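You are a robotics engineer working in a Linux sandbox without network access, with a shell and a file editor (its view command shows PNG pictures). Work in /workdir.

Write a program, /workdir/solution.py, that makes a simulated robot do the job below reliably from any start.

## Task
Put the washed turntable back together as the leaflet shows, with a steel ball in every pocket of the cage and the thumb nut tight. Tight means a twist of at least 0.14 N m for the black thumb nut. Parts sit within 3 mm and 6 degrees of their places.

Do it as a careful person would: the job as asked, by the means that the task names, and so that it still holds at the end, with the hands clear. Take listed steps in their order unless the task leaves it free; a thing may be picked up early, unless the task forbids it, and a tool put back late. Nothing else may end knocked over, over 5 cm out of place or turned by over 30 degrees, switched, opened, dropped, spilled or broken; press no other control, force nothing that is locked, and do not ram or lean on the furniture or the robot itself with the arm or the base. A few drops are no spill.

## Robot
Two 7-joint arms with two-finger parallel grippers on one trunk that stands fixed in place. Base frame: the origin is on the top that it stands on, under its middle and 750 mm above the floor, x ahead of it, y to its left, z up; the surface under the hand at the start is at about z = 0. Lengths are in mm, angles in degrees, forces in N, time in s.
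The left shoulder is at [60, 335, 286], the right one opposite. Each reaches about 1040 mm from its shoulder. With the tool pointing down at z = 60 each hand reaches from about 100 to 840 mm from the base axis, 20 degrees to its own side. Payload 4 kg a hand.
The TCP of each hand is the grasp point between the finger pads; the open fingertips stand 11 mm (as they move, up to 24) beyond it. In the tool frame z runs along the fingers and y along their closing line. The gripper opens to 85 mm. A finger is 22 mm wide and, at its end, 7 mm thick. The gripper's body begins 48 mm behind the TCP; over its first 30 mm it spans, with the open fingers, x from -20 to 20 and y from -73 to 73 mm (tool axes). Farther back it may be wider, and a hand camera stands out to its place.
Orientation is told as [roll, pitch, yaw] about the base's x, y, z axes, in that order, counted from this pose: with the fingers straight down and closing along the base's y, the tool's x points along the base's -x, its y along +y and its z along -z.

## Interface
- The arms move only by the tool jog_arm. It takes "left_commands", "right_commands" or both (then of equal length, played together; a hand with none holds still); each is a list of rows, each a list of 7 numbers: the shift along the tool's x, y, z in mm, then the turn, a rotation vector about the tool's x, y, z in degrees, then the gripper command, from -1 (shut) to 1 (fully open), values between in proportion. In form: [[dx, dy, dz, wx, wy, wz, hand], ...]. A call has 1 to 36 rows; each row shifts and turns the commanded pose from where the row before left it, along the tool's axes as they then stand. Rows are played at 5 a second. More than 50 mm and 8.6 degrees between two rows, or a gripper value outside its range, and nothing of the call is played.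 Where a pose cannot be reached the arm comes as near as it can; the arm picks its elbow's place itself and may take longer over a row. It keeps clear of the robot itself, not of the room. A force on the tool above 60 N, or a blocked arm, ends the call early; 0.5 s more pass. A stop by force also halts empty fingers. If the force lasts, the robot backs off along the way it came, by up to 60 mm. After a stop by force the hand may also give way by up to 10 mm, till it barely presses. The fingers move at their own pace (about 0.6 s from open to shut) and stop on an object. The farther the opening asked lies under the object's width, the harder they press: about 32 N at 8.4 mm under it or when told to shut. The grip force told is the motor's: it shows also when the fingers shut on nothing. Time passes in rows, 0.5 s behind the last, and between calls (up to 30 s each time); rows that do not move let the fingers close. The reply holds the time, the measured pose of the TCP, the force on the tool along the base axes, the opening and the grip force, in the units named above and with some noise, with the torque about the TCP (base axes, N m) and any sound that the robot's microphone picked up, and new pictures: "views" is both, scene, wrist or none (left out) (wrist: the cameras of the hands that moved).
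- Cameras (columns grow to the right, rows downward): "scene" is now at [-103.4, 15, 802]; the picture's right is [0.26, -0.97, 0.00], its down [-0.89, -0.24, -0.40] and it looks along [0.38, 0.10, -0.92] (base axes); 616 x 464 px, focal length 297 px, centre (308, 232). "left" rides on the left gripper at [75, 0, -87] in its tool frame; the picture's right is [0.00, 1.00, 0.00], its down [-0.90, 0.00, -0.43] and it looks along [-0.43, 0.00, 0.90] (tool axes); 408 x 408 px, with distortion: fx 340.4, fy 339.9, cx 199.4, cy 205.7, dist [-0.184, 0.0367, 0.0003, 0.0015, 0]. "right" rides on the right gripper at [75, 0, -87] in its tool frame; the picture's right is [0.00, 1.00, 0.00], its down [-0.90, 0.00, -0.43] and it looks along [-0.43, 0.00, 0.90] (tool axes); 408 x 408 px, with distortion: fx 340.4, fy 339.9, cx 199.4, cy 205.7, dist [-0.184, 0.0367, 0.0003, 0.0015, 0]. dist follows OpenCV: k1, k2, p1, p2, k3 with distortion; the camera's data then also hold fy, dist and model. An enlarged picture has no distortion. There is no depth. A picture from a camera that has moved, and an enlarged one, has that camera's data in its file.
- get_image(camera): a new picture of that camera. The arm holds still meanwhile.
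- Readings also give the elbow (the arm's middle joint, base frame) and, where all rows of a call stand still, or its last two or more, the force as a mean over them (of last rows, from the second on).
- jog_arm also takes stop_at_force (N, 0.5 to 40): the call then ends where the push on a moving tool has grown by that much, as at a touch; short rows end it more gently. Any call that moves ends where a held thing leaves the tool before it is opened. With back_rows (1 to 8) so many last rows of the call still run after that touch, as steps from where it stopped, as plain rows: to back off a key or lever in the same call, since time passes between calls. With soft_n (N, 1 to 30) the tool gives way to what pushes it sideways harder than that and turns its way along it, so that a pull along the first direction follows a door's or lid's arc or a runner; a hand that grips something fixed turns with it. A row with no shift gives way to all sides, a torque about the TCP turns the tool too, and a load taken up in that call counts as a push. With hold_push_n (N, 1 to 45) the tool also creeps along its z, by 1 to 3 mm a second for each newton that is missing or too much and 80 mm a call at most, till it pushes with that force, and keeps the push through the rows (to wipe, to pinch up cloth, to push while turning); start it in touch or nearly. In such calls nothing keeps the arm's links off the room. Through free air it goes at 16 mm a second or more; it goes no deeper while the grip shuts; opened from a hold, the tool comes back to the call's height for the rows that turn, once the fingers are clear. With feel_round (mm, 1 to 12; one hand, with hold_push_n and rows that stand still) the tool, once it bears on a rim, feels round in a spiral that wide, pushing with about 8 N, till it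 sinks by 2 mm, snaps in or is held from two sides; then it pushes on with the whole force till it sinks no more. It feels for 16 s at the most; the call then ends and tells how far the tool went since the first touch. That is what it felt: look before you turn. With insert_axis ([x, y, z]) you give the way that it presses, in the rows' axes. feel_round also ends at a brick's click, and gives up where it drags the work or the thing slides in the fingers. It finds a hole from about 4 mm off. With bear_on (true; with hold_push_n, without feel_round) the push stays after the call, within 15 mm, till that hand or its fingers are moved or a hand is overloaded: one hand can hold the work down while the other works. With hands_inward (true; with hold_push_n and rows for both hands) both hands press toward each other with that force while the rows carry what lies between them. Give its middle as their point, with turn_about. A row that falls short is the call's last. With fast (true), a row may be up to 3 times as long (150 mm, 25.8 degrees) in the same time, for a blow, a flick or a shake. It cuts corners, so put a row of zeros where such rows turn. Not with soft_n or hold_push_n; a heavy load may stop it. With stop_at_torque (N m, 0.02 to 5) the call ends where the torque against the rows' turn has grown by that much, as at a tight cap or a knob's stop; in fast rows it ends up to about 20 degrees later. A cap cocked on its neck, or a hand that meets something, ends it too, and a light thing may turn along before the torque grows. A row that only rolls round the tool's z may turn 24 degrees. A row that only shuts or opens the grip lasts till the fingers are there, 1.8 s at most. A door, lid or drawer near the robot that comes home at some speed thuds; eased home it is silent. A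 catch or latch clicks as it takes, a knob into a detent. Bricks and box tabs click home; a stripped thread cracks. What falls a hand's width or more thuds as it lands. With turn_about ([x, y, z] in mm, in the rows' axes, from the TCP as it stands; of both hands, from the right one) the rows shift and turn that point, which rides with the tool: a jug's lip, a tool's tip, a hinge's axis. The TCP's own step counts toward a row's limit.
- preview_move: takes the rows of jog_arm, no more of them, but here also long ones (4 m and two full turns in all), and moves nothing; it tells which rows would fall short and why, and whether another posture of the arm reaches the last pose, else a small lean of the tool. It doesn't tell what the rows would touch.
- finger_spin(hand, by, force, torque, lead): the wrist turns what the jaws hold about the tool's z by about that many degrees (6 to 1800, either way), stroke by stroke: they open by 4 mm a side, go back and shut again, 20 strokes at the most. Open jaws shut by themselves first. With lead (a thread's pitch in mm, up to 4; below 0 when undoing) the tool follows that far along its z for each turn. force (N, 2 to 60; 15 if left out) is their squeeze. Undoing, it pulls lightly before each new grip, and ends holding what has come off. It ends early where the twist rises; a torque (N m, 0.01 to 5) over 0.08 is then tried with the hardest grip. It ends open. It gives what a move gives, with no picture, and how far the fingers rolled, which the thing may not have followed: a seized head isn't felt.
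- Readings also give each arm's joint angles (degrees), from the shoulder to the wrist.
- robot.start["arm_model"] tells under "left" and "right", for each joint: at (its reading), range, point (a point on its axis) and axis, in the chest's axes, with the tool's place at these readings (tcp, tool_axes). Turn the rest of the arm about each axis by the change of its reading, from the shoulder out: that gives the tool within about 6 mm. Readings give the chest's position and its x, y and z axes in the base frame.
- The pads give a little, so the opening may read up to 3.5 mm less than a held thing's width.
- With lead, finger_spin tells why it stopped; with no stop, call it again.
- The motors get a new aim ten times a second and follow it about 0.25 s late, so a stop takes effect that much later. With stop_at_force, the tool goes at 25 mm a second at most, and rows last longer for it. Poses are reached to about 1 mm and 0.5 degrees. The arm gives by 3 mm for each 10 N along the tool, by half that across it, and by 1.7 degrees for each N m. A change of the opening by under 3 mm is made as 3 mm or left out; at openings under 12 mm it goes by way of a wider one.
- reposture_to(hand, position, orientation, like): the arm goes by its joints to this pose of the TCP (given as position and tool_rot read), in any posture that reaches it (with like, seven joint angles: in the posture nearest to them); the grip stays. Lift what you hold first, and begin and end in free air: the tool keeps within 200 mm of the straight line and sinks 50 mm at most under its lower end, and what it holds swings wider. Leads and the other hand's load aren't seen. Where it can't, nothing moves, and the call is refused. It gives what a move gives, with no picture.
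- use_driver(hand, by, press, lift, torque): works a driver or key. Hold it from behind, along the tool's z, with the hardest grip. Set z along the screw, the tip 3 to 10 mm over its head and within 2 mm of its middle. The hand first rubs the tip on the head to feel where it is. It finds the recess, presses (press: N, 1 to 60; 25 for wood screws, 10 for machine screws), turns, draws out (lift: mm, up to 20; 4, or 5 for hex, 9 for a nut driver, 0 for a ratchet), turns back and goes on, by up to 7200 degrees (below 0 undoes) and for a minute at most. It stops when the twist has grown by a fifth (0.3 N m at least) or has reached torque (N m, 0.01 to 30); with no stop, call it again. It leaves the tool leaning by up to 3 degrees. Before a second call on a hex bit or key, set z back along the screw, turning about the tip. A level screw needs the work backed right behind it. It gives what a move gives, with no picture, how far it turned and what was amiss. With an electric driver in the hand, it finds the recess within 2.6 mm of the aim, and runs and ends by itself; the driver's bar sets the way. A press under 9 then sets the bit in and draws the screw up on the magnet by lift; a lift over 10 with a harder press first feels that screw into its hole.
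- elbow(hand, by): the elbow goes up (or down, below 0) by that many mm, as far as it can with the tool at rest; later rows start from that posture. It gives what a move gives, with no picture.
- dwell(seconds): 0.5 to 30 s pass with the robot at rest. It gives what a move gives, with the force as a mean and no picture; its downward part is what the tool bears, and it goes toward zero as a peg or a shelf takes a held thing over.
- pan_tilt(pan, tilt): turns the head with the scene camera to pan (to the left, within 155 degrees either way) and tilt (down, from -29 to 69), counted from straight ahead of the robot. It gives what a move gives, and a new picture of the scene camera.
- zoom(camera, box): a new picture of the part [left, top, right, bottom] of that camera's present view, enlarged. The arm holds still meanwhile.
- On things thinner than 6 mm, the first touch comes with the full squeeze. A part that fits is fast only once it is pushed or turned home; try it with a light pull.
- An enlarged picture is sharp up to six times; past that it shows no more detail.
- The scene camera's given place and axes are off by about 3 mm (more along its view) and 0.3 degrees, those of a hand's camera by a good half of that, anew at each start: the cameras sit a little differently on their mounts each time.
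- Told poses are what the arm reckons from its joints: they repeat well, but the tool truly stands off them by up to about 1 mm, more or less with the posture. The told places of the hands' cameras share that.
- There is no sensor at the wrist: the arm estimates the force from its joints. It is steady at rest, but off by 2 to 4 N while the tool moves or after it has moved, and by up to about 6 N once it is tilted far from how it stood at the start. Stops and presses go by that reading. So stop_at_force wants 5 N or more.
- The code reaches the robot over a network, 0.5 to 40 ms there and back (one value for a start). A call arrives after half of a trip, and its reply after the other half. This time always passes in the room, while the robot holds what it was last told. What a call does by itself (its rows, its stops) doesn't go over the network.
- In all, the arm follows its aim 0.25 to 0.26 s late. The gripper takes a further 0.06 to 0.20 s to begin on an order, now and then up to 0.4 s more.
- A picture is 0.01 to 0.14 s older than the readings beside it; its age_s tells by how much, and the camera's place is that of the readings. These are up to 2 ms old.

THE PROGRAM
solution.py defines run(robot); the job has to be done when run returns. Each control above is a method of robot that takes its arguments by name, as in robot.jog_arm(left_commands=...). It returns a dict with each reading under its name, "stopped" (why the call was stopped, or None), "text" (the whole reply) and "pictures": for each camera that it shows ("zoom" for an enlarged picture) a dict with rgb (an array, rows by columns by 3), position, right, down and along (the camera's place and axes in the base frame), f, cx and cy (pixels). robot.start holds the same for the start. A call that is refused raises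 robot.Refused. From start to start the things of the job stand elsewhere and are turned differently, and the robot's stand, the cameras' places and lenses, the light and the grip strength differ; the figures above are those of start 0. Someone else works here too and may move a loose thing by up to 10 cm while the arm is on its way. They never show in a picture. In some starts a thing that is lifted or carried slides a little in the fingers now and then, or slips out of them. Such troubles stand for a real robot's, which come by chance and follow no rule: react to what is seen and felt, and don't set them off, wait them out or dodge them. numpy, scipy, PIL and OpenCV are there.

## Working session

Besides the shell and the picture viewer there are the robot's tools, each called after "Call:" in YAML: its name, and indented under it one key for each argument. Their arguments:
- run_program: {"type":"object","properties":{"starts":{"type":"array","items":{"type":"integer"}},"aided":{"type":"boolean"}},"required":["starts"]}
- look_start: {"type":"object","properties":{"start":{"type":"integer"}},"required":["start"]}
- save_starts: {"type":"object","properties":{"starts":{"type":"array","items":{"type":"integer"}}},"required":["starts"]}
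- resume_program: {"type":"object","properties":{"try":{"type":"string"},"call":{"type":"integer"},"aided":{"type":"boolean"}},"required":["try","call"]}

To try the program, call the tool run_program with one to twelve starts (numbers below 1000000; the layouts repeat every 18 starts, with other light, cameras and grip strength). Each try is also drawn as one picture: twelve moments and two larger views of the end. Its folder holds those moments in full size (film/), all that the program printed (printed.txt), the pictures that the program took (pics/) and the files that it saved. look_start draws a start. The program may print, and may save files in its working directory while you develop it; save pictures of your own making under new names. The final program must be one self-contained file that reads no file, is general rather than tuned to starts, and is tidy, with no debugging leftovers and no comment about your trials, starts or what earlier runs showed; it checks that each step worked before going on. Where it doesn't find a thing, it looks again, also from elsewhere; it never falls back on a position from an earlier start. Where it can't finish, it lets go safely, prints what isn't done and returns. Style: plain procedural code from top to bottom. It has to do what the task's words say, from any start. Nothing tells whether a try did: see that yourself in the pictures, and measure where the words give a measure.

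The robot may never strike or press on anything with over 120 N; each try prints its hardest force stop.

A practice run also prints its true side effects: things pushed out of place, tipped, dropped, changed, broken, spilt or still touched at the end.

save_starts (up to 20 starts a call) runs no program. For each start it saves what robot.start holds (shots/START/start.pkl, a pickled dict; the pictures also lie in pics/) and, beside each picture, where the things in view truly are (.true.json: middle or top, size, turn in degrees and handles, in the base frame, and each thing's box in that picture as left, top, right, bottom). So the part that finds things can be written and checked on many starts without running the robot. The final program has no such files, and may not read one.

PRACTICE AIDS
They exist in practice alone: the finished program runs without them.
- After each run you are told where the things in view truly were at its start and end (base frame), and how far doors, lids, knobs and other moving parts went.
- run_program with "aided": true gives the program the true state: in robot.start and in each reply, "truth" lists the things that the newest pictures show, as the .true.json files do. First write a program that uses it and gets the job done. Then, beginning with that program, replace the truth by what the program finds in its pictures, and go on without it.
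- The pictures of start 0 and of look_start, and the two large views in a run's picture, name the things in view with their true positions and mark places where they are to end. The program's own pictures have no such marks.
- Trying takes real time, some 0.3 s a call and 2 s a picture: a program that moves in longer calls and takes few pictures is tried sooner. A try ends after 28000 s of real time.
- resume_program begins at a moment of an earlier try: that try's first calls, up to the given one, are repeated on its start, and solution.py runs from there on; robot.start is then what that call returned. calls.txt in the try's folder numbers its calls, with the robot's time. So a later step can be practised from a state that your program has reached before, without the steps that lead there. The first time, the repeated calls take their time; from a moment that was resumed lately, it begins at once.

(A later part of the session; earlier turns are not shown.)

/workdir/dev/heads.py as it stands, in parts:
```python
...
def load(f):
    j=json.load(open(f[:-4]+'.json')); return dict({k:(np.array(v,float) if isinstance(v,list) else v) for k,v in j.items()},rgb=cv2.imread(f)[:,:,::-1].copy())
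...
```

```bash
cd /workdir && cat dev/p2.py dev/p3.py
```

```text
# ---------------------------------------------------------------- measuring in pictures

def project(picture, points):
    """Pixel (column, row) of base-frame points, with whole numbers at pixel centres."""
    d = np.asarray(points, float) - picture["position"]
    depth = np.maximum(d @ picture["along"], 1.0)
    x, y = d @ picture["right"] / depth, d @ picture["down"] / depth
    if "dist" in picture:
        k1, k2, p1, p2, k3 = picture["dist"]
        r2 = np.minimum(x * x + y * y, 1.2)
        s = 1 + r2 * (k1 + r2 * (k2 + r2 * k3))
        x, y = (x * s + 2 * p1 * x * y + p2 * (r2 + 2 * x * x),
                y * s + 2 * p2 * x * y + p1 * (r2 + 2 * y * y))
    return np.stack([picture["cx"] - 0.5 + picture["f"] * x,
                     picture["cy"] - 0.5 + picture.get("fy", picture["f"]) * y], -1)


def pixels_per_mm(picture, point):
    return picture["f"] / ((point - picture["position"]) @ picture["along"])


def in_picture(picture, pixels, margin=0):
    size = np.array(picture["rgb"].shape[1::-1])
    return ((pixels >= margin) & (pixels <= size - 1 - margin)).all(-1)


def sample(image, pixels):
    pixels = pixels.astype(np.float32)
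    return cv2.remap(image, pixels[..., 0], pixels[..., 1], cv2.INTER_LINEAR,
                     borderMode=cv2.BORDER_REPLICATE)


def crop(picture, point, radius):
    """The piece of a picture that shows `radius` mm around a point."""
    reach = radius * pixels_per_mm(picture, point) * 1.25
    size = np.array(picture["rgb"].shape[1::-1])
    low = np.clip(project(picture, point) - reach, 0, size - 8).astype(int)
    high = np.clip(project(picture, point) + reach, low + 8, size).astype(int)
    return dict(picture, rgb=picture["rgb"][low[1]:high[1], low[0]:high[0]],
                cx=picture["cx"] - low[0], cy=picture["cy"] - low[1])


def resized(picture, factor):
    method = cv2.INTER_CUBIC if factor > 1 else cv2.INTER_AREA
    return dict(picture, rgb=cv2.resize(picture["rgb"], None, fx=factor, fy=factor, interpolation=method),
                **{key: factor * picture[key] for key in ("f", "cx", "cy")})


def log_colours(rgb):
    return np.log(rgb.astype(np.float32) + 20)


def edge_field(image, blur, floor):
    """Edge direction at twice its angle, as a complex number whose size nears 1 on a clear edge."""
    smooth = cv2.GaussianBlur(image, (0, 0), blur)
    gx = cv2.Sobel(smooth, -1, 1, 0) * (blur / 8)
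    gy = cv2.Sobel(smooth, -1, 0, 1) * (blur / 8)
    xx, yy, xy = (gx * gx).sum(2), (gy * gy).sum(2), (gx * gy).sum(2)
    return (xx - yy + 2j * xy) / (xx + yy + floor ** 2)


def behind_part(points, eye, kind, frame):
    """Which points a part hides from the eye."""
    into = np.linalg.inv(frame)
    start = apply(into, points)
    ray = apply(into, eye) - start
    ray[np.abs(ray) < 1e-9] = 1e-9
    nearest = -(start[:, :2] * ray[:, :2]).sum(1) / (ray[:, :2] ** 2).sum(1)
    hidden = np.zeros(len(points), bool)
    for radius, bottom, top in SOLIDS[kind]:
        a, b = (bottom + 0.3 - start[:, 2]) / ray[:, 2], (top - 0.3 - start[:, 2]) / ray[:, 2]
        low, high = np.maximum(np.minimum(a, b), 0), np.minimum(np.maximum(a, b), 1)
        closest = start[:, :2] + np.clip(nearest, low, high)[:, None] * ray[:, :2]
        hidden |= (low < high) & (np.linalg.norm(closest, axis=1) < radius - 0.15)
    return hidden


def gripper_mask(picture):
    """Where a hand's own fingers stand in the picture of its camera."""
    mask = np.zeros(picture["rgb"].shape[:2], np.uint8)
    if "tool" in picture:
        for low, high in gripper_boxes(picture["gap"])[3:]:
            corners = np.array(np.meshgrid(*zip(low, high))).reshape(3, -1).T
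            pixels = np.clip(project(picture, apply(picture["tool"], corners)), -2e4, 2e4)
            cv2.fillConvexPoly(mask, cv2.convexHull(pixels.astype(np.int32)), 1)
    return mask


def model_edges(kind, frame, eye):
    """Points on a part's edges, and next to each a second point along the same edge."""
    def circle(radius, middle, count):
        angle = np.arange(count)[:, None] * 2 * np.pi / count + [0, 0.01]
        return np.stack([np.cos(angle), np.sin(angle), 0 * angle], -1) * radius + middle

    if kind in OUTLINES:
        corners = np.array(OUTLINES[kind], float)
        share = (np.linspace(0.03, 0.97, 40)[:, None] + [0, 0.001])[..., None]
        sides = [a + share * (b - a) for a, b in zip(corners, np.roll(corners, 1, 0))]
        if kind == "board":  # where a side faces the eye, the outline is that side's lower edge
            seen_from = apply(np.linalg.inv(frame), eye)[:2]
            for side in sides:
                middle = side.mean((0, 1))[:2]
                side[..., 2] *= (seen_from - middle) @ middle < 0
        return apply(frame, np.concatenate(sides))
    if "ball" in kind:  # its outline and, unless the fingers shade it, the horizon that it mirrors
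        middle = frame[:3, 3] + BALL_RADIUS * frame[:3, 2]
        facing = pose(middle, swing(UP, unit(eye - middle)))
        horizon = middle + BALL_RADIUS * unit(facing[:3, 2] + unit(circle(1, -0.1 * UP, 90)))
        outline = apply(facing, circle(BALL_RADIUS - 0.06, 0, 90))
        return np.concatenate([outline, horizon]) if kind == "ball" else outline
    circles = [circle(r, h * UP, int(np.clip(5 * r, 40, 110))) for r, h in RIMS[kind]]
    if kind == "cage":
        circles += [circle(POCKET_RADIUS, pocket + 6 * UP, 24) for pocket in pockets_of(np.eye(4))]
    return apply(frame, np.concatenate(circles))


def visible_edges(view, kind, frame, others):
    """Pixels and normals of a part's edges, and which of them the picture can show."""
    eye = view["position"]
    points = model_edges(kind, frame, eye)
    pixels = project(view, points)
    along = unit(pixels[:, 1] - pixels[:, 0])
    pixels = pixels[:, 0]
    shown = in_picture(view, pixels, 3) & (sample(view["mask"], pixels[None])[0] == 0)
    for other, place in list(others) + ([(kind, frame)] if kind in RIMS else []):
        shown &= ~behind_part(points[:, 0], eye, other, place)
    return pixels, along[:, ::-1] * [1, -1], shown


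def nearest_edges(image, pixels, normals, span):
    """The offset of the clearest edge along each normal, and its strength."""
    steps = np.linspace(-span, span, 33)
    line = pixels[:, None] + steps[None, :, None] * normals[:, None]
    along = (normals[:, ::-1] * [1, -1])[:, None]
    profile = sum(sample(image, line + k * along) for k in (-3, -1.5, 0, 1.5, 3)) / 5
    strength = np.linalg.norm(np.gradient(profile, steps, axis=1), axis=2)
    best = (strength * np.exp(-(steps / span) ** 2)).argmax(1).clip(1, len(steps) - 2)
    before, peak, after = (strength[np.arange(len(best)), best + k] for k in (-1, 0, 1))
    between = (0.5 * (before - after) / np.minimum(before - 2 * peak + after, -1e-9)).clip(-1, 1)
    return steps[best] + between * (steps[1] - steps[0]), peak


def nudged(frame, change):
    return pose(frame[:3, 3] + change[:3], turn(change[3:]) @ frame[:3, :3])


def prepare(picture, kind, point):
    """A picture together with the filtered images that fitting this kind of part needs."""
    image = log_colours(picture["rgb"])
    if kind in OUTLINES:
        image, slack = (image - image.mean(2, keepdims=True)) / 2, 3.0
    else:
        slack = 0.15 + SOLIDS[kind][0][0] / 100
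    blur = max(1.0, slack * pixels_per_mm(picture, point))
    return dict(picture, mask=gripper_mask(picture), blur=blur, smooth=cv2.GaussianBlur(image, (0, 0), 0.9),
                coarse=edge_field(image, blur, 0.02), fine=edge_field(image, max(1.2, blur / 2), 0.012))


def refine_pose(views, kind, start, spread, others):
    """Pull a model onto the pictures' edges; `spread` is how far from `start` it may plausibly lie."""
    frame = start
    for width in (3, 3, 2, 2, 1, 1, 0, 0):
        terms = []
        for view in views:
            pixels, normals, shown = visible_edges(view, kind, frame, others)
            if shown.sum() < 12:
                return frame
            span = max(2.5, width * view["blur"])
            pixels, normals = pixels[shown], normals[shown]
            offsets, strength = nearest_edges(view["smooth"], pixels, normals, span)
            moved = [project(view, model_edges(kind, nudged(frame, 0.01 * e), view["position"])[shown, 0])
                     for e in np.eye(6)]
            slopes = np.stack([((m - pixels) * normals).sum(1) / 0.01 for m in moved], 1)
            terms.append(np.c_[np.c_[slopes, offsets] / (span / 5), np.minimum(strength / 0.01, 1)])
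        terms = np.concatenate(terms)
        slopes, offsets, trust = terms[:, :6], terms[:, 6], terms[:, 7]
        astray = np.r_[frame[:3, 3] - start[:3, 3], turn_of(frame[:3, :3] @ start[:3, :3].T)]
        change = np.zeros(6)
        for _ in range(6):
            weight = trust / (1 + (offsets - slopes @ change) ** 2) ** 2 / 9
            change = np.linalg.solve(slopes.T * weight @ slopes + np.diag(spread ** -2.0),
                                     slopes.T * weight @ offsets - astray * spread ** -2.0)
        frame = nudged(frame, change)
    return frame


def support_of(views, field, kind, frame, others, shifts=np.zeros((1, 3))):
    """For each shift of a model, how well the pictures' edges agree with it (1 at best)."""
    total = np.zeros(len(shifts))
    for view in views:
        _, normals, shown = visible_edges(view, kind, frame, others)
        if shown.sum() >= 24:
            points = model_edges(kind, frame, view["position"])[shown, 0]
            at = np.rint(project(view, points + shifts[:, None])).astype(int)
            rows, columns = view[field].shape
            found = view[field][at[..., 1].clip(0, rows - 1), at[..., 0].clip(0, columns - 1)]
            total += (found * (normals[shown] @ [1, -1j]) ** 2).real.mean(1)
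    return total / len(views)


def fit_part(pictures, kind, guesses, search, spread, others=()):
    """The pose that explains the pictures best, within `search` mm of a guess, and its edge support."""
    views = [prepare(picture, kind, guesses[0][:3, 3]) for picture in pictures]
    step = min(view["blur"] / pixels_per_mm(view, guesses[0][:3, 3]) for view in views) * 1.3
    steps = np.arange(-int(search / step), int(search / step) + 1) * step
    shifts = np.stack(np.meshgrid(steps, steps, [0]), -1).reshape(-1, 3)
    starts = []
    for guess in guesses:
        support = support_of(views, "coarse", kind, guess, others, shifts)
        starts.append((support.max(), shifted(guess, shifts[support.argmax()])))
    fits = [refine_pose(views, kind, start, np.array(spread, float), others)
            for _, start in sorted(starts, key=lambda s: -s[0])[:4]]
    supports = [support_of(views, "fine", kind, frame, others)[0] for frame in fits]
    return fits[int(np.argmax(supports))], float(max(supports))


def lying_guesses(kind, eye, seen_at, levels, tilts):
    """Ways in which a part whose top was seen at this point may lie with its lowest edge on one of the levels."""
    height, guesses = top_of(kind, np.eye(4))[2], []
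    for level, tilt in product(levels, tilts):
        for azimuth in range(0, 360, 30) if tilt else [0]:
            axes = turn(tilt * heading(azimuth))
            rise = SOLIDS[kind][0][0] * np.sin(np.radians(tilt)) + height * axes[2, 2]
            top = eye + (seen_at - eye) * (level + rise - eye[2]) / (seen_at[2] - eye[2])
            guesses += [pose(top - height * axes[:, 2], axes @ turn(spin * UP))
                        for spin in (range(0, 60, 10) if kind == "cage" else [0])]
    return guesses


def fit_lying(pictures, kind, seen_at, levels, others):
    """The pose of a loose part and its edge support; it counts as flat unless a slant fits better."""
    eye, spin = pictures[0]["position"], 20 if kind == "cage" else 0.01
    frame, support = fit_part(pictures, kind, lying_guesses(kind, eye, seen_at, levels, [0]), 4,
                              (20, 20, 0.3, 0.1, 0.1, spin), others)
    if kind != "ball":
        tilts = {"cage": (8, 18), "hub": (8, 18), "collar": (12, 25, 38), "nut": (12, 25, 38)}.get(kind, ())
        aslant, better = fit_part(pictures, kind, lying_guesses(kind, eye, seen_at, levels, tilts) + [frame], 4,
                                  (20, 20, 4, 15, 15, spin), others)
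        if better > support + 0.03 and tilt_of(aslant) > (1.5 if SOLIDS[kind][0][0] > 20 else 5):
            return aslant, better
    return frame, support


# ---------------------------------------------------------------- finding things in a picture

LEAST_CERTAINTY = {"foot": 0.62, "plate": 0.65, "hub": 0.65, "cage": 0.65, "nut": 0.65, "collar": 0.66, "ball": 0.48}


def top_view(picture, height):
    """The picture redrawn on a level plane at 1 mm a pixel: log colours, where it is valid, its corner."""
    low, high = TABLE_AREA
    if "tool" in picture:
        low, high = np.maximum(low, picture["tool"][:2, 3] - 260), np.minimum(high, picture["tool"][:2, 3] + 260)
    x, y = np.meshgrid(np.arange(low[0], high[0]), np.arange(low[1], high[1]))
    pixels = project(picture, np.stack([x, y, np.full_like(x, height)], -1))
    valid = in_picture(picture, pixels, 1) & (sample(gripper_mask(picture), pixels) == 0)
    return log_colours(sample(picture["rgb"], pixels)), valid, low


def ring_kernel(inner, outer):
    steps = np.arange(-int(outer), int(outer) + 1)
    distance = np.hypot(*np.meshgrid(steps, steps))
    return ((distance >= inner) & (distance <= outer)).astype(np.uint8)


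def ring_mean(image, inner, outer):
    kernel = ring_kernel(inner, outer).astype(np.float32)
    return cv2.filter2D(image, -1, kernel / kernel.sum())


def circle_evidence(field, radius):
    """At each pixel, how well the edges around it follow a circle of this radius (1 at best)."""
    steps = np.arange(-int(radius) - 3, int(radius) + 4)
    offset = steps[None] + 1j * steps[:, None]
    weight = np.exp(-(np.abs(offset) - radius) ** 2)
    kernel = (weight / weight.sum() * np.exp(2j * np.angle(offset))).astype(np.complex64)
    field = field.astype(np.complex64)
    return cv2.filter2D(field.real, -1, kernel.real) + cv2.filter2D(field.imag, -1, kernel.imag)


def likeness(kind, image, valid):
    """At each pixel of a top view, how much it looks like the middle of this part's top edge."""
    radius = BALL_RADIUS if kind == "ball" else RIMS[kind][0][0]
    field = edge_field(image, 0.7 + radius / 35, 0.04) * valid
    outline = circle_evidence(field, radius)
    red, blue = image[..., 0], image[..., 2]
    if kind == "ball":
        pale = image.min(2)
        around = (ring_mean(pale, 11, 16) + cv2.dilate(ring_mean(pale, 0, 3), ring_kernel(13, 14))) / 2
        shine = cv2.dilate(cv2.GaussianBlur(pale, (0, 0), 1), ring_kernel(0, 4)) - around
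        grey = ring_mean(blue - red, 0, 4) > -0.4
        return grey * (np.clip(ring_mean(pale, 0, 5) - around, 0, 0.35) + np.clip(shine, 0, 0.7) / 2) \
            * (0.6 + outline)
    if kind == "collar":
        lighter = ring_mean(red, 7.5, 11) - ring_mean(red, 15, 19)
        yellow = ring_mean(red - blue, 7.5, 11) - np.maximum(ring_mean(red - blue, 15, 19), 0.3)
        brass = (lighter > -0.5) & ((yellow > 0.1) | (lighter - ring_mean(red, 0, 4) + ring_mean(red, 15, 19) > 0.3))
        return brass * (outline + circle_evidence(field, 6.8)) / 2
    if kind == "nut":
        dull = (ring_mean(red, 6, 12) - ring_mean(red, 18, 22) < 0.4) & (ring_mean(red - blue, 6, 12) < 0.5)
        return dull * (outline + circle_evidence(field, 4.3)) / 2
    blueness = ring_mean(blue - red, 0.7 * radius, 0.95 * radius)
    return outline * {"foot": blueness > 0.15, "hub": blueness > 0.15, "cage": blueness < -0.35,
                      "plate": np.abs(blueness) < 0.4}[kind]


def behind_leaflet(points, eye, leaflet):
    """Which points lie in the leaflet's part of the view."""
    corners = apply(leaflet, np.array(OUTLINES["leaflet"], float))
    sides = np.cross(corners - eye, np.roll(corners, 1, 0) - eye)
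    inside = (points - eye) @ sides.T
    return (inside > 0).all(1) | (inside < 0).all(1)


def find_parts(picture, kind, others, leaflet=None, near=None, count=1, levels=GROUND):
    """Up to `count` parts of a kind as (pose, certainty), the surest first; `others` are known parts."""
    height = np.mean(levels) + top_of(kind, np.eye(4))[2]
    image, valid, corner = top_view(picture, height)
    score = likeness(kind, image, valid) * valid
    holes = [pocket for other, frame in others if other == "cage" for pocket in pockets_of(frame)]
    for hole in holes:  # an empty pocket looks much like a ball
        cv2.circle(score, np.rint(hole[:2] - corner).astype(int).tolist(), round(POCKET_RADIUS), 0, -1)
    rows, columns = np.nonzero((score == maximum_filter(score, 13)) & (score > 0.25))
    order = np.argsort(-score[rows, columns])
    rows, columns = rows[order], columns[order]
    points = np.c_[columns + corner[0], rows + corner[1], np.full(len(rows), height)]
    free = np.ones(len(points), bool)
    for other, frame in others:
        free &= ~behind_part(points, picture["position"], other, frame)
        for radius, bottom, top in SOLIDS[other]:
            if frame[2, 3] + bottom < height and frame[2, 3] + top > min(levels) + 2:
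                free &= np.linalg.norm(points[:, :2] - frame[:2, 3], axis=1) > radius + 2
    if leaflet is not None:
        free &= ~behind_leaflet(points, picture["position"], leaflet)
    if near is not None:
        free &= np.linalg.norm(points[:, :2] - near[0][:2], axis=1) < near[1]
    found = []
    for point, like in list(zip(points[free], score[rows, columns][free]))[:count + 3]:
        piece = crop(picture, point, radius_of(kind) + 18)
        frame, support = fit_lying([piece], kind, point, levels, others)
        if all(apart(frame, pose(hole)) > 7 for hole in holes):
            found.append((frame, (support + like) / 2))
    return sorted([f for f in found if f[1] > LEAST_CERTAINTY[kind]], key=lambda f: -f[1])[:count]


def find_tipped_plate(picture, others):
    """Like find_parts, for a plate that has tipped or leans on something: its rim is sought from coarse to fine."""
    small, spread, found = resized(picture, 1 / 6), (30, 30, 15, 10, 10, 0.01), []
    for x, y in product(*(np.arange(low + 120, high, 240) for low, high in TABLE_AREA.T)):
        guesses = [pose([x, y, BOARD_TOP + tilt / 2], turn(tilt * heading(azimuth)))
                   for tilt, azimuth in product((12, 24, 35), range(0, 360, 15))]
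        frame = fit_part([small], "plate", guesses, 125, spread, others)[0]
        piece = crop(picture, top_of("plate", frame), 130)
        frame = fit_part([resized(piece, 0.5)], "plate", [frame], 8, spread, others)[0]
        frame, support = fit_part([piece], "plate", [frame], 3, spread, others)
        edge_on = frame[:3, 2] @ unit(picture["position"] - frame[:3, 3]) < 0.2
        if support > 0.7 and not edge_on and -20 < frame[2, 3] < 120 and tilt_of(frame) < 50:
            found.append((frame, support))
    return sorted(found, key=lambda f: -f[1])[:1]


def find_outline(picture, kind, around):
    """The pose of the board or the leaflet and its edge support, searched for around a point on the table."""
    pictures = [resized(picture, 0.5)]
    guesses = [pose(around * [1, 1, 0], turn(yaw * UP)) for yaw in np.arange(-9, 10, 1.5)]
    spread = (30, 30, 5 if kind == "board" else 0.01, 0.01, 0.01, 5)
    return fit_part(pictures, kind, [fit_part(pictures, kind, guesses, 150, spread)[0]], 6, spread)


def yellowness(picture, frame, radii):
    """How yellow a picture is on circles around a pose's origin, by radius and angle."""
    rings = np.array(radii)[:, None, None] * [heading(angle) for angle in range(0, 360, 10)]
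    colours = log_colours(sample(picture["rgb"], project(picture, apply(frame, rings))))
    return colours[..., 0] - colours[..., 2]


def pocket_filled(picture, pocket):
    """Whether a ball sits in a pocket: its edge mirrors the yellow cage all round, and its middle is grey."""
    middle = pocket + BALL_RADIUS * UP
    facing = pose(middle, swing(UP, unit(picture["position"] - middle)))
    edge = yellowness(picture, facing, [5, 5.6, 6.2, 6.8, 7.4]).max(0)
    return np.percentile(edge, 20) - np.median(yellowness(picture, facing, [1, 2, 3])) > 0.1
```

```bash
cd /workdir && cat dev/p9.py dev/f.sh dev/sum.sh dev/t_log.py dev/ed.py dev/x_drop.py; ls runs | tail -30
```

```text
# ================================================================ dev only
import pickle, base64, functools, sys
np.set_printoptions(precision=1, suppress=True, linewidth=200)
TW = []; LOG = []; CALLS = [0]; OUT = open('trace.txt', 'w'); STATES = {}
def say(*a):
    print(f"[{CALLS[0]} {job.readings['t']:.0f}s]", *a, file=OUT, flush=True)
def fs(f): return f"{f[:3,3]} t{tilt_of(f):.1f}"
def brief(h):
    l = job.readings
    return f"{h} {l[h+'_position']} {l[h+'_tool_rot']} F{l[h+'_wrist_force']} T{l[h+'_ft_torque']} gap {l[h+'_finger_gap']}/{l[h+'_grip_force']} J{np.round(l[h+'_joint angles']).astype(int).tolist()}"
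class Spy:
    def __init__(s, r): s.r = r; s.start = r.start; s.Refused = r.Refused
    def __getattr__(s, n):
        def f(**k):
            CALLS[0] += 1
            r = getattr(s.r, n)(**k)
            if 'leant' in r.get('text', ''): print('LEANT', CALLS[0]); say('LEANT', [l for l in r['text'].split('\n') if 'leant' in l])
            if n == 'jog_arm' and sys._getframe(3).f_code.co_name == 'twist_of_roll': TW.append([r[h + '_ft_torque'][2] for h in SIDE if h + '_commands' in k][0])
            if n == 'preview_move':
                if 'fall short' in r['text']: say('   preview', r['text'].split('(',1)[1][:75])
            elif r.get('stopped') or n in ('finger_spin', 'reposture_to') or 'feel_round' in k:
                extra = [l for l in r['text'].split('\n') if not l.startswith(('left_', 'right_', 't:', 'chest', 'head')) and 'joints allow' not in l]
                say('   ', n, 'STOP', ' '.join(extra).replace('the force on the tool changed by as much as was asked; the commanded pose now lies on the row', 'FORCE')[:260].split("'s line")[0], [l for l in extra if 'sound' in l])
            elif 'sound' in r.get('text', '') or 'out of reach' in r.get('text', ''):
                say('   ', n, [l for l in r['text'].split('\n') if 'sound' in l or 'out of reach' in l])
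            return r
        return f
def wrap(name, show):
    f = globals()[name]
    @functools.wraps(f)
    def g(*a, **k):
        try: r = f(*a, **k)
        except Setback as e:
            say(name, 'SETBACK', e); raise
        t = show(r, *a, **k)
        if t: say(name, t)
        return r
    globals()[name] = g
def checkpoint(tag):
    STATES[CALLS[0]] = pickle.dumps({k: v for k, v in vars(job).items() if k not in ('robot', 'readings', 'lens')} | {'lens': {h: dict(l, rgb=np.zeros(l['rgb'].shape[:2] + (0,), np.uint8)) for h, l in job.lens.items()}})
    pickle.dump(STATES, open('states.pkl', 'wb')); return f'CHECKPOINT {CALLS[0]} {tag}'
def keep(p):
    q = dict(p, rgb=cv2.imencode('.png', p['rgb'])[1]); return q
_fit = fit_part
def fit_part(pictures, kind, guesses, search, spread, others=()):
    r = _fit(pictures, kind, guesses, search, spread, others)
    caller = sys._getframe(1).f_code.co_name
    if LOG and 'tool' in pictures[-1]: LOG[-1][2].setdefault('fits', []).append((kind, r[0])); LOG[-1][2]['others'] = list(others)
    if caller not in ('fit_lying', 'find_outline'):
        say('  fit', caller, kind, fs(r[0]), f's{r[1]:.2f} moved', r[0][:3, 3] - guesses[0][:3, 3])
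    return r
wrap('hand_picture', lambda r, h, p, rad: LOG.append((CALLS[0], sys._getframe(2).f_code.co_name, keep(r), known_parts(), job.held and dict(vars(job.held)))) and None)
wrap('survey', lambda r: f"foot {job.foot[:3,3]} " + ' '.join(f'{k}{fs(f)}' for k, f in job.loose) + ' ' + checkpoint('survey'))
wrap('calibrate', lambda r, h: f"{h} {np.round(job.camera_error[h],2).tolist()} foot {job.foot[:3,3]}")
wrap('calibrate_cameras', lambda r: f"head {job.head_error} " + checkpoint('cal'))
wrap('choose', lambda r, *a: f"{r[0]} {r[1][:3,3]} {lean_and_yaw(*r)}")
wrap('look_closely', lambda r, h, g, k, f: f"{k} {fs(r)} moved {r[:3,3]-f[:3,3]}")
wrap('settle', lambda r, h, t: f"err {tool_pose(h)[:3,3]-t[:3,3]}")
wrap('feel_to', lambda r, h, t, **k: f"left {r:.1f} err {tool_pose(h)[:3,3]-t[:3,3]} {brief(h)}")
wrap('measure_in_hand', lambda r: f"{job.held.kind} {job.held.frame[:3,3]} axis {np.degrees(job.held.frame[:2,2])} gap {finger_gap(job.held.hand)}")
wrap('twist_of_roll', lambda r, h: f'{r:.2f} {TW[-9:]}')
_held = still_held
def still_held():
    r = _held()
    if not r and sys._getframe(1).f_code.co_name == 'put_back':
        say('LOST', job.held.kind, brief(job.held.hand)); hand_picture(job.held.hand, held_part()[1][:3, 3], 200)
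    return r
_sf = set_fingers
def set_fingers(h, o):
    _sf(h, o)
    if sys._getframe(1).f_code.co_name in ('pick', 'pick_plate'): say('  closed', finger_gap(h), job.readings[h + '_grip_force'], job.readings[h + '_wrist_force'])
wrap('inspect', lambda r, h: f'{len(job.fitted)} fitted ' + checkpoint('inspect')); wrap('put_back', lambda r: 'ok')
wrap('spin_nut', lambda r, h, **k: brief(h)); wrap('over_nut', lambda r, *a: 'ok'); wrap('move', lambda *a, **k: ''); wrap('check_grip', lambda r: job.held.kind == 'plate' and brief(job.held.hand))
for n in ('pick', 'tighten', 'pick_plate'):
    if n in globals(): wrap(n, lambda r, *a, n=n: checkpoint(n + str(a)))
_begin, _run = begin, run
def begin(robot):
    if STATE:
        job.robot, job.readings = robot, dict(robot.start); _begin(robot) if 0 else None; vars(job).update(dict(mistaken=[], chosen=[], failed=[], calibrated=True, unsure=False, twist=0.0) | pickle.loads(base64.b64decode(STATE)))
    else: _begin(robot)
def run(robot):
    CALLS[0] = FIRST
    try: globals().get('test', _run)(Spy(robot))
    except Setback as e: print('SETBACK', e)
    except Exception as e:
        import traceback; traceback.print_exc(file=OUT); print('CRASH', repr(e), traceback.extract_tb(e.__traceback__)[-1][1:3])
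    finally: pickle.dump(LOG, open('log.pkl', 'wb'))
f () 
{ 
    awk -v a=$2 -v b=$3 '{n=substr($1,2)+0} n>=a && n<=b' runs/$1/trace.txt | grep -v -E "settle|  fit measure_in" | awk '{k=$0; sub(/^\[[0-9]+ [0-9]+s\] */,"",k); sub(/row [0-9]+/,"",k); if(k~/^preview/){k=substr(k,1,32); if(k==p){c++; next}} if(c) print "   (+" c " like it)"; c=0; p=k; print}' | cut -c1-${4:-200}
}
#!/bin/bash
# sum.sh NNN : short digest of each try's trace
for d in /workdir/runs/$1_start*; do echo "== $(basename $d)"; grep -E "SETBACK|STOP|sound|out of reach" $d/trace.txt | grep -v -E "finger_spin STOP|reposture_to STOP  \[\]" | awk '{k=$0; sub(/^\[[0-9]+ [0-9]+s\] *[a-z_]+ /,"",k); if(k!=p) print; p=k}' | cut -c1-${2:-150} | head -${3:-12}; grep -A8 Traceback $d/printed.txt | tail -4; done
# t_log.py size cols run:call...   draws the last logged fit of those calls ('<' after a call: the picture before it)
import sys,pickle,re; sys.path.insert(0,'dev')
from t_fit import *
def logged(run,n,back=0):
    L=pickle.load(open('runs/'+run+'/log.pkl','rb')); i=max(i for i,l in enumerate(L) if l[0]<=n)-back
    n,who,p,parts,held=L[i]; return n,who,dict(p,rgb=cv2.imdecode(p['rgb'],1)),parts,held
if __name__=='__main__':
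    size,cols=int(sys.argv[1]),int(sys.argv[2]); ims=[]
    for a in sys.argv[3:]:
        run,n=a.split(':'); n,who,p,parts,held=logged(run,int(n.strip('-')),n.count('-')); im=cv2.resize(p['rgb'][:,:,::-1],(size,size),interpolation=cv2.INTER_AREA)
        if who!='look_closely' or p['rgb'].shape[0]==408:
          for k,f in p.get('fits',[])[-1:]: im=draw(p,k,f,p.get('others',()),size=size)
        cv2.putText(im,f'{run[4:]} {n} {who}',(2,12),0,.4,(255,0,255),1); ims.append(im)
    cv2.imwrite('tmp/m.png',grid(ims,cols))
class Ed:
    def __init__(s,n): s.f=f'/workdir/dev/p{n}.py'; s.s=open(s.f).read()
    def rep(s,a,b):
        assert s.s.count(a)==1,(s.s.count(a),a); s.s=s.s.replace(a,b); open(s.f,'w').write(s.s); return s
    def fn(s,name,new):
        "replace a top-level function"
        import re
        a=s.s.index(f'def {name}('); m=re.search(r'\n\n\n(?=\S)',s.s[a:]); b=a+m.start() if m else len(s.s.rstrip('\n'))
        s.s=s.s[:a]+new.strip('\n')+s.s[b:]; open(s.f,'w').write(s.s); return s

# fault injection: let go of some parts at a random point of their way
import random
DROP = dict(plan=None, way=0.0, held=None)
_play = play
def play(hand, rows, **options):
    if DROP['plan'] is None:
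        rnd = random.Random(int(job.robot.start['pictures']['scene']['rgb'].sum()) + SEED if not STATE else SEED)
        DROP['plan'] = {k: rnd.uniform(0.1, 1.0) for k in PLAN(rnd)}; say('PLAN', DROP['plan'])
    h = job.held
    key = h and h.hand == hand and (h.kind if h.kind != 'ball' else f'ball{len(job.fitted)}')
    if key in DROP['plan'] and not options:
        if DROP['held'] is not h:
            DROP.update(held=h, way=0.0, whole=apart(tool_pose(hand) @ h.frame, job.foot) + 60)
        for i, row in enumerate(rows):
            DROP['way'] += np.linalg.norm(row[:3])
            if DROP['way'] > DROP['plan'][key] * DROP['whole']:
                del DROP['plan'][key]
                wide = (GRIPS[h.kind][0] + (30 if h.kind == 'plate' else 6)) / 42.5 - 1
                tail = (rows[i:] + 3 * [[0] * 7])[:2]
                _play(hand, rows[:i] + [r[:6] + [wide] for r in tail])
                if h.kind == 'plate': _play(hand, [[0, 0, -35, 0, 0, 0, wide]] * 2)
                say('DROPPED', key, 'at', held_part()[1][:3, 3], 'from foot', round(apart(held_part()[1], job.foot)))
                print('DROPPED', key)
                _play(hand, rows_of(hand, [np.eye(4)] * 3))
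                return 'injected loss'
    return _play(hand, rows, **options)
SEED = 0
PLAN = lambda r: [r.choice(['cage', 'hub']), r.choice(['collar', 'nut']), 'ball%d' % r.randint(1, 6), 'plate']
021_start3
021_start4
021_start5
021_start6
021_start7
021_start8
022_start10
022_start11
022_start12
022_start13
022_start14
022_start16
022_start17
022_start9
023_start18
023_start20
023_start21
023_start22
023_start27
023_start29
023_start33
023_start35
025_start20
025_start29
025_start33
025_start36
025_start37
025_start39
025_start40
025_start45
```

```bash
cd /workdir && grep -h "reposture_to" runs/025_start*/trace.txt | cut -c1-200 | sort | awk '{print $3,$4,$5,$6,$7,$8,$9,$10,$11,$12}' | sort | uniq -c; for s in 20 29 33 36 37 39 40 45; do echo $s $(grep -c reposture_to runs/025_start$s/trace.txt); done; grep -n "reposture" runs/025_start29/calls.txt | head -20; head -c 1500 runs/025_start29/calls.txt
```

```text
    138 reposture_to STOP []       
      1 reposture_to STOP heard: thud []     
20 7
29 14
33 3
36 5
37 23
39 31
40 42
45 14
4:4 21.4 s reposture_to
8:8 28.2 s reposture_to
20:20 41.8 s reposture_to
50:50 83.3 s reposture_to
53:53 84.9 s reposture_to
62:62 95.9 s reposture_to
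72:72 105.0 s reposture_to
86:86 123.6 s reposture_to
93:93 128.0 s reposture_to
96:96 129.5 s reposture_to
105:105 138.4 s reposture_to
113:113 145.7 s reposture_to
129:129 163.2 s reposture_to
481:481 631.8 s reposture_to
1 0.0 s preview_move
2 3.1 s jog_arm
3 3.9 s jog_arm
4 21.4 s reposture_to
5 21.4 s preview_move
6 24.9 s jog_arm
7 25.7 s jog_arm
8 28.2 s reposture_to
9 29.3 s pan_tilt
10 29.4 s zoom
11 29.4 s zoom
12 29.4 s zoom
13 29.4 s zoom
14 29.5 s zoom
15 29.5 s zoom
16 29.6 s zoom
17 29.6 s zoom
18 29.6 s zoom
19 41.0 s jog_arm
20 41.8 s reposture_to
21 41.9 s preview_move
22 47.3 s jog_arm
23 47.3 s zoom
24 47.4 s preview_move
25 50.3 s jog_arm
26 50.3 s zoom
27 50.4 s preview_move
28 53.3 s jog_arm
29 53.3 s zoom
30 53.4 s preview_move
31 56.3 s jog_arm
32 56.3 s zoom
33 56.4 s preview_move
34 60.9 s jog_arm
35 60.9 s preview_move
36 67.0 s jog_arm
37 67.0 s zoom
38 67.1 s preview_move
39 70.0 s jog_arm
40 70.0 s zoom
41 70.1 s preview_move
42 73.0 s jog_arm
43 73.0 s zoom
44 73.1 s preview_move
45 76.0 s jog_arm
46 76.0 s zoom
47 76.1 s preview_move
48 81.0 s jog_arm
49 81.8 s jog_arm
50 83.3 s reposture_to
51 83.3 s preview_move
52 84.0 s jog_arm
53 84.9 s reposture_to
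54 84.9 s preview_move
55 84.9 s preview_move
56 88.2 s jog_arm
57 88.2 s zoom
58 89.6 s preview_move
59 91.7 s jog_arm
60 91.7 s zoom
61 95.1 s jog_arm
62 95.9 s reposture_to
63 95.9 s preview_move
64 97.4 s jog_arm
65 98.1 s jog_arm
66 98.8 s jog_arm
67 101.0 s jog_arm
68 102.3 s jog_arm
69 103.4 s jog_arm
70 103.4 s zoom
71 104.2 s jog_arm
72 105.0 s reposture_to
73 105.0 s preview_move
74 105.0 s preview_move
75 109.3 s jog_arm
76 109.3 s zoom
77 109.4 s zoom
78 110.2 s jog_arm
79 110.9 s jog_arm
80 111.6 s j
```

```bash
cd /workdir && . dev/f.sh; f 025_start40 405 450 260
```

```text
[405 418s]   fit height_on_spindle nut [355.8 144.   84.5] t0.1 s0.16 moved [ 0.2 -0.1 -0.1]
[405 418s] inspect 9 fitted CHECKPOINT 405 inspect
[407 419s]     reposture_to STOP  []
[408 420s] choose left [ 183.1 -150.4   36.1] [ 0.  0.  0. 15.]
[410 420s]     reposture_to STOP  []
[411 421s] choose left [167.6 -92.5 146.1] [ 0.  0.  0. 15.]
[417 427s] look_closely nut [ 191.2 -147.9    7.3] t24.4 moved [8.1 2.5 4.5]
[419 429s]     reposture_to STOP  []
[420 430s] choose left [ 179.5 -148.8   33.4] [  1.9 -24.3   0.   45. ]
[427 439s] feel_to left -0.3 err [1.  0.5 0.1] left [180.5, -148.3, 33.5] [-16.4, -18.1, 47.5] F[-1.1, -1.6, 1.8] T[-0.07, -0.1, 0.11] gap 41.6/0.0 J[76, 50, -23, 98, 55, 54, 2]
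[428 440s]   closed 29.9 32.0 [-0.9, -1.1, 1.4]
[430 441s] measure_in_hand nut [-10.8   0.6  33.4] axis [28.6  0.2] gap 29.9
[430 441s] pick CHECKPOINT 430 pick('nut',)
[432 442s]     reposture_to STOP  []
[433 443s] choose left [361.6 148.3 146.3] [-19.1  23.1   0.   40. ]
[436 450s] measure_in_hand nut [-10.8   0.6  33.4] axis [28.6  0.2] gap 29.9
[437 450s]   fit fit_foot foot [355.6 144.2  10. ] t0.0 s0.98 moved [ 0.1  0.1 -0. ]
[439 452s] feel_to left 0.9 err [0.1 0.4 0.9] left [361.8, 148.8, 126.9] [0.2, 29.7, 40.1] F[0.8, 1.6, 4.0] T[-0.23, 0.32, 0.43] gap 29.9/31.7 J[-28, 54, -68, 106, 24, 60, 94]
[443 456s]     reposture_to STOP heard: thud []
[444 457s] choose left [355.6 144.2 160. ] [ 0.  0.  0. 30.]
[447 458s]   fit fit_foot foot [355.8 144.1  10.2] t0.0 s0.97 moved [ 0.2 -0.2  0.2]
[448 458s]   fit height_on_spindle nut [355.7 144.2  92.6] t0.4 s0.13 moved [-0.1  0.1  8. ]
[448 458s] inspect 9 fitted CHECKPOINT 448 inspect
```

```bash
cd /workdir && . dev/f.sh; grep -n "pick('collar'" runs/025_start40/trace.txt; f 025_start40 330 405 260 | grep -v reposture; cat runs/025_start40/printed.txt | head -20
```

```text
202:[348 363s] pick CHECKPOINT 348 pick('collar',)
[330 348s] choose right [354.7 144.4 160. ] [  0.   0.   0. -30.]
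[333 350s]   fit fit_foot foot [354.8 144.6  10. ] t0.0 s0.93 moved [ 0.   0.2 -0. ]
[334 350s]   fit height_on_spindle hub [354.9 144.9  51.7] t0.2 s0.86 moved [ 0.2  0.3 -0.3]
[334 350s] inspect 8 fitted CHECKPOINT 334 inspect
[335 350s] choose right [204.7 -12.6  35.4] [  0.   0.   0. -45.]
[336 350s] choose right [247.1  29.8 145.4] [  0.   0.   0. -45.]
[342 355s] look_closely collar [199.  -13.1  10. ] t0.0 moved [-5.7 -0.5  8. ]
[343 355s] choose right [199.  -13.1  35.4] [  0.  -0.   0. -45.]
[345 360s] feel_to left 0.3 err [0.7 0.2 0.3] right [199.7, -12.9, 35.7] [-0.2, 0.1, -45.2] F[0.3, -0.3, 0.1] T[-0.03, -0.06, -0.09] gap 36.9/0.1 J[46, 37, -28, 124, 37, 27, 32]
[346 361s]   closed 23.9 35.0 [0.2, -0.2, 0.1]
[348 363s] measure_in_hand collar [ 0.7 -0.1 25.4] axis [-1.6 -0.6] gap 23.9
[348 363s] pick CHECKPOINT 348 pick('collar',)
[349 363s] choose right [355.  144.9 137.4] [ -1.5  -0.8   0.  -40. ]
[352 367s] measure_in_hand collar [ 0.7 -0.2 25.6] axis [-1.4 -0.9] gap 23.9
[353 367s]   fit fit_foot foot [354.7 144.6   9.9] t0.0 s0.95 moved [-0.1  0.  -0.1]
[355 372s] feel_to left 0.7 err [ 0.3 -0.2  0.7] right [355.5, 144.9, 101.8] [-1.1, -1.5, -40.0] F[0.9, 0.5, 0.7] T[-0.17, -0.01, 0.07] gap 23.9/34.7 J[41, 51, -35, 76, 31, 64, 60]
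[358 374s] choose right [354.7 144.6 160. ] [  0.   0.   0. -30.]
[361 375s]   fit fit_foot foot [354.7 144.6  10. ] t0.0 s0.97 moved [ 0. -0.  0.]
[362 375s]   fit height_on_spindle collar [355.  144.6  76.7] t0.2 s0.96 moved [ 0.3 -0.   0.7]
[362 375s] inspect 9 fitted CHECKPOINT 362 inspect
[367 382s] choose left [ 183.1 -150.4   36.1] [ 0.  0.  0. 45.]
[370 384s] choose left [ 140.7 -108.   146.1] [ 0.  0.  0. 45.]
[376 394s] look_closely nut [ 195.2 -147.6    8.8] t40.4 moved [12.1  2.8  5.9]
[379 397s] choose left [ 181.  -147.5   31.9] [ -0.2 -28.4   0.   -0. ]
[380 397s]    preview row 12: the arm would meet the robot's body; short by 52.0 mm and 0.0 degre
   (+1 like it)
[381 397s] pick SETBACK the left hand finds no way to its aim
[398 407s] survey foot [354.7 144.6  10. ] plate[370.6 459.   10. ] t0.0 nut[ 183.1 -150.4    2.8] t11.2 CHECKPOINT 398 survey
[401 412s] choose left [354.7 144.6 160. ] [ 0.  0.  0. 60.]
[404 418s]   fit fit_foot foot [355.5 144.2  10.2] t0.0 s0.97 moved [ 0.8 -0.4  0.2]
[405 418s]   fit height_on_spindle nut [355.8 144.   84.5] t0.1 s0.16 moved [ 0.2 -0.1 -0.1]
[405 418s] inspect 9 fitted CHECKPOINT 405 inspect
Setback: the left hand finds no way to its aim
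Setback: the nut is not in its place
Stopped, as no nut can be found. Not done: fit the nut, tighten the nut, fit the plate.
```

```bash
cd /workdir && python3 - <<'E'
import pickle
L=pickle.load(open('runs/025_start40/log.pkl','rb'))
print([(l[0],l[1]) for l in L if 365<l[0]<450])
E
python3 dev/t_log.py 330 4 025_start40:373 025_start40:376 025_start40:414 025_start40:417 025_start40:430 025_start40:436 025_start40:437 025_start40:447; cat runs/025_start40/*.json 2>/dev/null | head -0; ls runs/025_start40
```

```text
[(373, 'look_closely'), (376, 'look_closely'), (404, 'fit_foot'), (405, 'height_on_spindle'), (414, 'look_closely'), (417, 'look_closely'), (430, 'measure_in_hand'), (436, 'measure_in_hand'), (437, 'fit_foot'), (447, 'fit_foot'), (448, 'height_on_spindle')]
calls.txt
film
film.png
log.pkl
pics
printed.txt
solution.py
states.pkl
trace.txt
```

View /workdir/tmp/m.png

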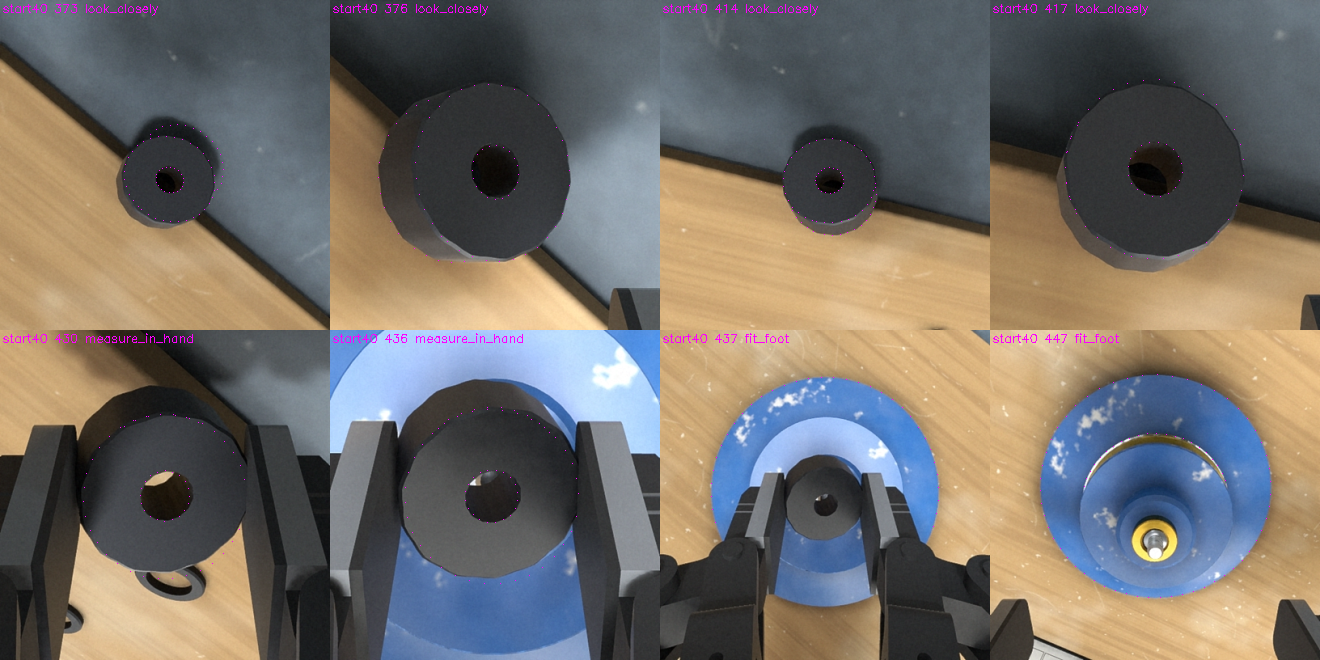

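```bash
cd /workdir && grep -h "fit measure_in" runs/025_start40/trace.txt | tail -4; cat dev/t_fit.py | head -70; cat dev/t_inhand.py; python3 -c "
import json,glob
for f in sorted(glob.glob('shots/40/pics/*scene*.true.json'))[:1]:
    print(json.dumps(json.load(open(f)))[:1500])"
```

```text
[430 441s]   fit measure_in_hand nut [ 192.1 -147.6   26.9] t25.5 s0.50 moved [0.9 0.1 1. ]
[430 441s]   fit measure_in_hand nut [ 200.1 -139.1   25.3] t50.9 s0.62 moved [ 7.   6.1 -2.6]
[436 450s]   fit measure_in_hand nut [356.2 142.7 112.3] t1.5 s0.55 moved [-0.1 -0.8  0.1]
[436 450s]   fit measure_in_hand nut [355.9 142.8 112.5] t1.9 s0.52 moved [-3.  -2.9 -0.5]
import pickle,sys,time
exec(open('dev/p1.py').read()+open('dev/p2.py').read())
def draw(p,kind,frame,others=(),size=200):
    im=p['rgb'][:,:,::-1].copy()
    px,n,sh=visible_edges(dict(p,mask=gripper_mask(p)),kind,frame,others)
    s=size/im.shape[0]; im=cv2.resize(im,None,fx=s,fy=s,interpolation=cv2.INTER_AREA)
    for u in px[sh][::2]: im[int((u[1]+.5)*s),int((u[0]+.5)*s)]=(255,0,255)
    return im
def grid(ims,n):
    ims=list(ims)
    while len(ims)%n: ims.append(0*ims[0])
    return np.vstack([np.hstack(ims[i:i+n]) for i in range(0,len(ims),n)])
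if __name__=='__main__':
    D=[pickle.load(open(f'data/s{i}.pkl','rb')) for i in range(18)]
    for kind in sys.argv[1:]:
        ims=[];out=[];t0=time.time()
        for i,d in enumerate(D):
            for t,h,q,z,ps in d['looks']:
                if not t['name'].endswith(kind) or np.hypot(*(ps[0]-t['centre'])[:2])>20: continue
                c=np.array(t['centre']); top=c+[1.5,-1.5,(8 if kind=='ball' else RIMS[kind][0][1])-t['size'][2]/2]
                for t2,h2,q2,z2,ps2 in d['looks']:
                    k2=t2['name'].split()[-1]
                    if h2==h and k2 in('foot','hub','cage') and np.hypot(*(ps2[0]-t2['centre'])[:2])<20:
                        f,_=fit_part([z2],k2,[pose([*t2['centre'][:2],10],turn(a*UP)) for a in range(0,60,10)],7,(20,20,20,10,10,20))
                        z=dict(z,position=z['position']-[0,0,apply(f,[0,0,t2['size'][2]/2])[2]-t2['centre'][2]]); break
                f,s=fit_lying([z],kind,top,7)
                e=apply(f,[0,0,t['size'][2]/2])-c
                out.append(f"{i}:{s:.2f}"+(f" e{np.round(e,1).tolist()} t{tilt_of(f):.0f}/{t['tilt']}" if abs(e[2])>1 or (kind!='ball' and abs(tilt_of(f)-t['tilt'])>1.5) else ''))
                ims.append(draw(z,kind,f))
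        print(kind,round((time.time()-t0)/len(out),2),'s:',' '.join(out))
        cv2.imwrite(f'tmp/{kind}.png',grid(ims,9))
import re,glob,sys,numpy as np
rows={}
for d in sorted(sum([glob.glob(f'runs/{r}_start*') for r in sys.argv[1:]],[])):
    L=open(d+'/trace.txt').read().split('\n'); seq=[]; sup=[]
    for l in L:
        m=re.search(r'fit measure_in_hand \w+ .* s(-?[\d.]+) moved',l)
        if m: sup.append(float(m[1]))
        m=re.match(r'\[(\d+) .*\] measure_in_hand (\w+) \[(.*?)\] axis \[(.*?)\]',l)
        if m: seq.append((int(m[1]),m[2],np.array(m[3].split(),float),np.array(m[4].split(),float),sup)); sup=[]
        if re.search(r'\] pick CHECK',l): seq[-1]+=('first',)
    for a,b in zip(seq,seq[1:]):
        if len(a)==6 and len(b)==5:
            rows.setdefault(a[1],[]).append((b[2]-a[2],a[4][0],b[4][0]))
            if np.abs(b[2]-a[2]).max()>1.3 or np.abs(b[3]-a[3]).max()>3 or min(a[4][0],b[4][0])<.55: print(d[5:],b[0],a[1],a[2],b[2],a[3],b[3],a[4],b[4])
for k,v in rows.items(): print(k,len(v),'sd',np.std([x[0] for x in v],0).round(2),'sup1',np.percentile([x[1] for x in v],[0,10,50]).round(2),'sup2',np.percentile([x[2] for x in v],[0,10,50]).round(2))
{"time_s": 0.0, "things": [{"name": "turntable foot", "centre": [356.0, 144.0, 54.0], "size": [156.0, 156.0, 88.0], "yaw": -90.0, "tilt": 0, "foot_top_z": [10.0, 98.0], "box": [313, 188, 366, 236]}, {"name": "yellow ball cage", "centre": [179.0, 287.0, 15.0], "size": [92.0, 92.0, 15.0], "yaw": -68.0, "tilt": 9, "foot_top_z": [-2.0, 32.0], "box": [252, 225, 285, 257]}, {"name": "steel ball", "centre": [378.0, 295.0, 18.0], "size": [16.0, 16.0, 16.0], "yaw": -155.0, "tilt": 0, "foot_top_z": [10.0, 26.0]}, {"name": "steel ball", "centre": [502.0, -161.0, 18.0], "size": [16.0, 16.0, 16.0], "yaw": 68.0, "tilt":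 0, "foot_top_z": [10.0, 26.0]}, {"name": "steel ball", "centre": [326.0, -57.0, 18.0], "size": [16.0, 16.0, 16.0], "yaw": -70.0, "tilt": 0, "foot_top_z": [10.0, 26.0]}, {"name": "steel ball", "centre": [265.0, -196.0, 18.0], "size": [16.0, 16.0, 16.0], "yaw": 110.0, "tilt": 0, "foot_top_z": [10.0, 26.0], "box": [441, 284, 448, 291]}, {"name": "turntable hub", "centre": [442.0, -50.0, 22.0], "size": [90.0, 90.0, 24.0], "yaw": 9.0, "tilt": 0, "foot_top_z": [10.0, 34.0], "box": [396, 201, 427, 228]}, {"name": "brass collar", "centre": [200.0, -13.0, 14.0], "size": [24.0, 24.0, 8.0], "yaw": -40.0, "tilt": 0, "foot_top_z": [10.0, 18.0], "box": [365, 275, 375, 284]}, {"name": "white turntable plate", "centre": [370.0, 458.0, 37.0], "size": [180.0, 180.0, 54.0], "yaw": -53.0, "tilt": 0, "foot_top_z": [10.0, 64.0], "box": [219, 137, 278, 185]}, {"name": "black thumb nut", "centre":
```

```bash
cd /workdir && python3 dev/t_inhand.py 021 022 025 | tail -5; python3 - <<'E'
import json,glob
for s in range(18):
    fs=sorted(glob.glob(f'shots/{s}/pics/*scene*.true.json'))
    if not fs: print(s,'none'); continue
    T=json.load(open(fs[0]))['things']
    print(s,[(t['name'].split()[-1],t['tilt'],t['centre']) for t in T if t.get('tilt',0)>1 and 'ball' not in t['name'] and 'leaf' not in t['name']])
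E
ls shots | tr '\n' ' '; du -sh runs; df -h /workdir | tail -1; nproc
```

```text
cage 24 sd [0.72 0.43 0.25] sup1 [0.9  0.94 0.96] sup2 [0.87 0.89 0.91]
ball 144 sd [0.95 0.45 0.93] sup1 [0.35 0.43 0.82] sup2 [0.26 0.4  0.85]
hub 24 sd [0.23 0.29 0.24] sup1 [0.88 0.88 0.91] sup2 [0.77 0.78 0.82]
collar 24 sd [0.27 0.25 0.19] sup1 [0.85 0.88 0.92] sup2 [0.88 0.91 0.94]
nut 24 sd [0.29 0.31 0.22] sup1 [0.5  0.86 0.9 ] sup2 [0.55 0.81 0.86]
0 []
1 []
2 []
3 [('hub', 3, [315.0, -23.0, 24.0])]
4 [('nut', 40, [190.0, -148.0, 14.0])]
5 []
6 []
7 []
8 [('hub', 7, [155.0, -103.0, 17.0])]
9 [('nut', 34, [189.0, 51.0, 14.0])]
10 [('hub', 8, [107.0, -129.0, 18.0])]
11 []
12 [('hub', 8, [170.0, -123.0, 18.0])]
13 []
14 []
15 []
16 []
17 []
0 1 10 11 12 13 14 15 16 17 2 20 21 29 3 33 36 37 38 39 4 40 41 42 43 44 5 6 7 8 9 2.9G	runs
/dev/vda        252G  4.7G   77G   6% /
2
```

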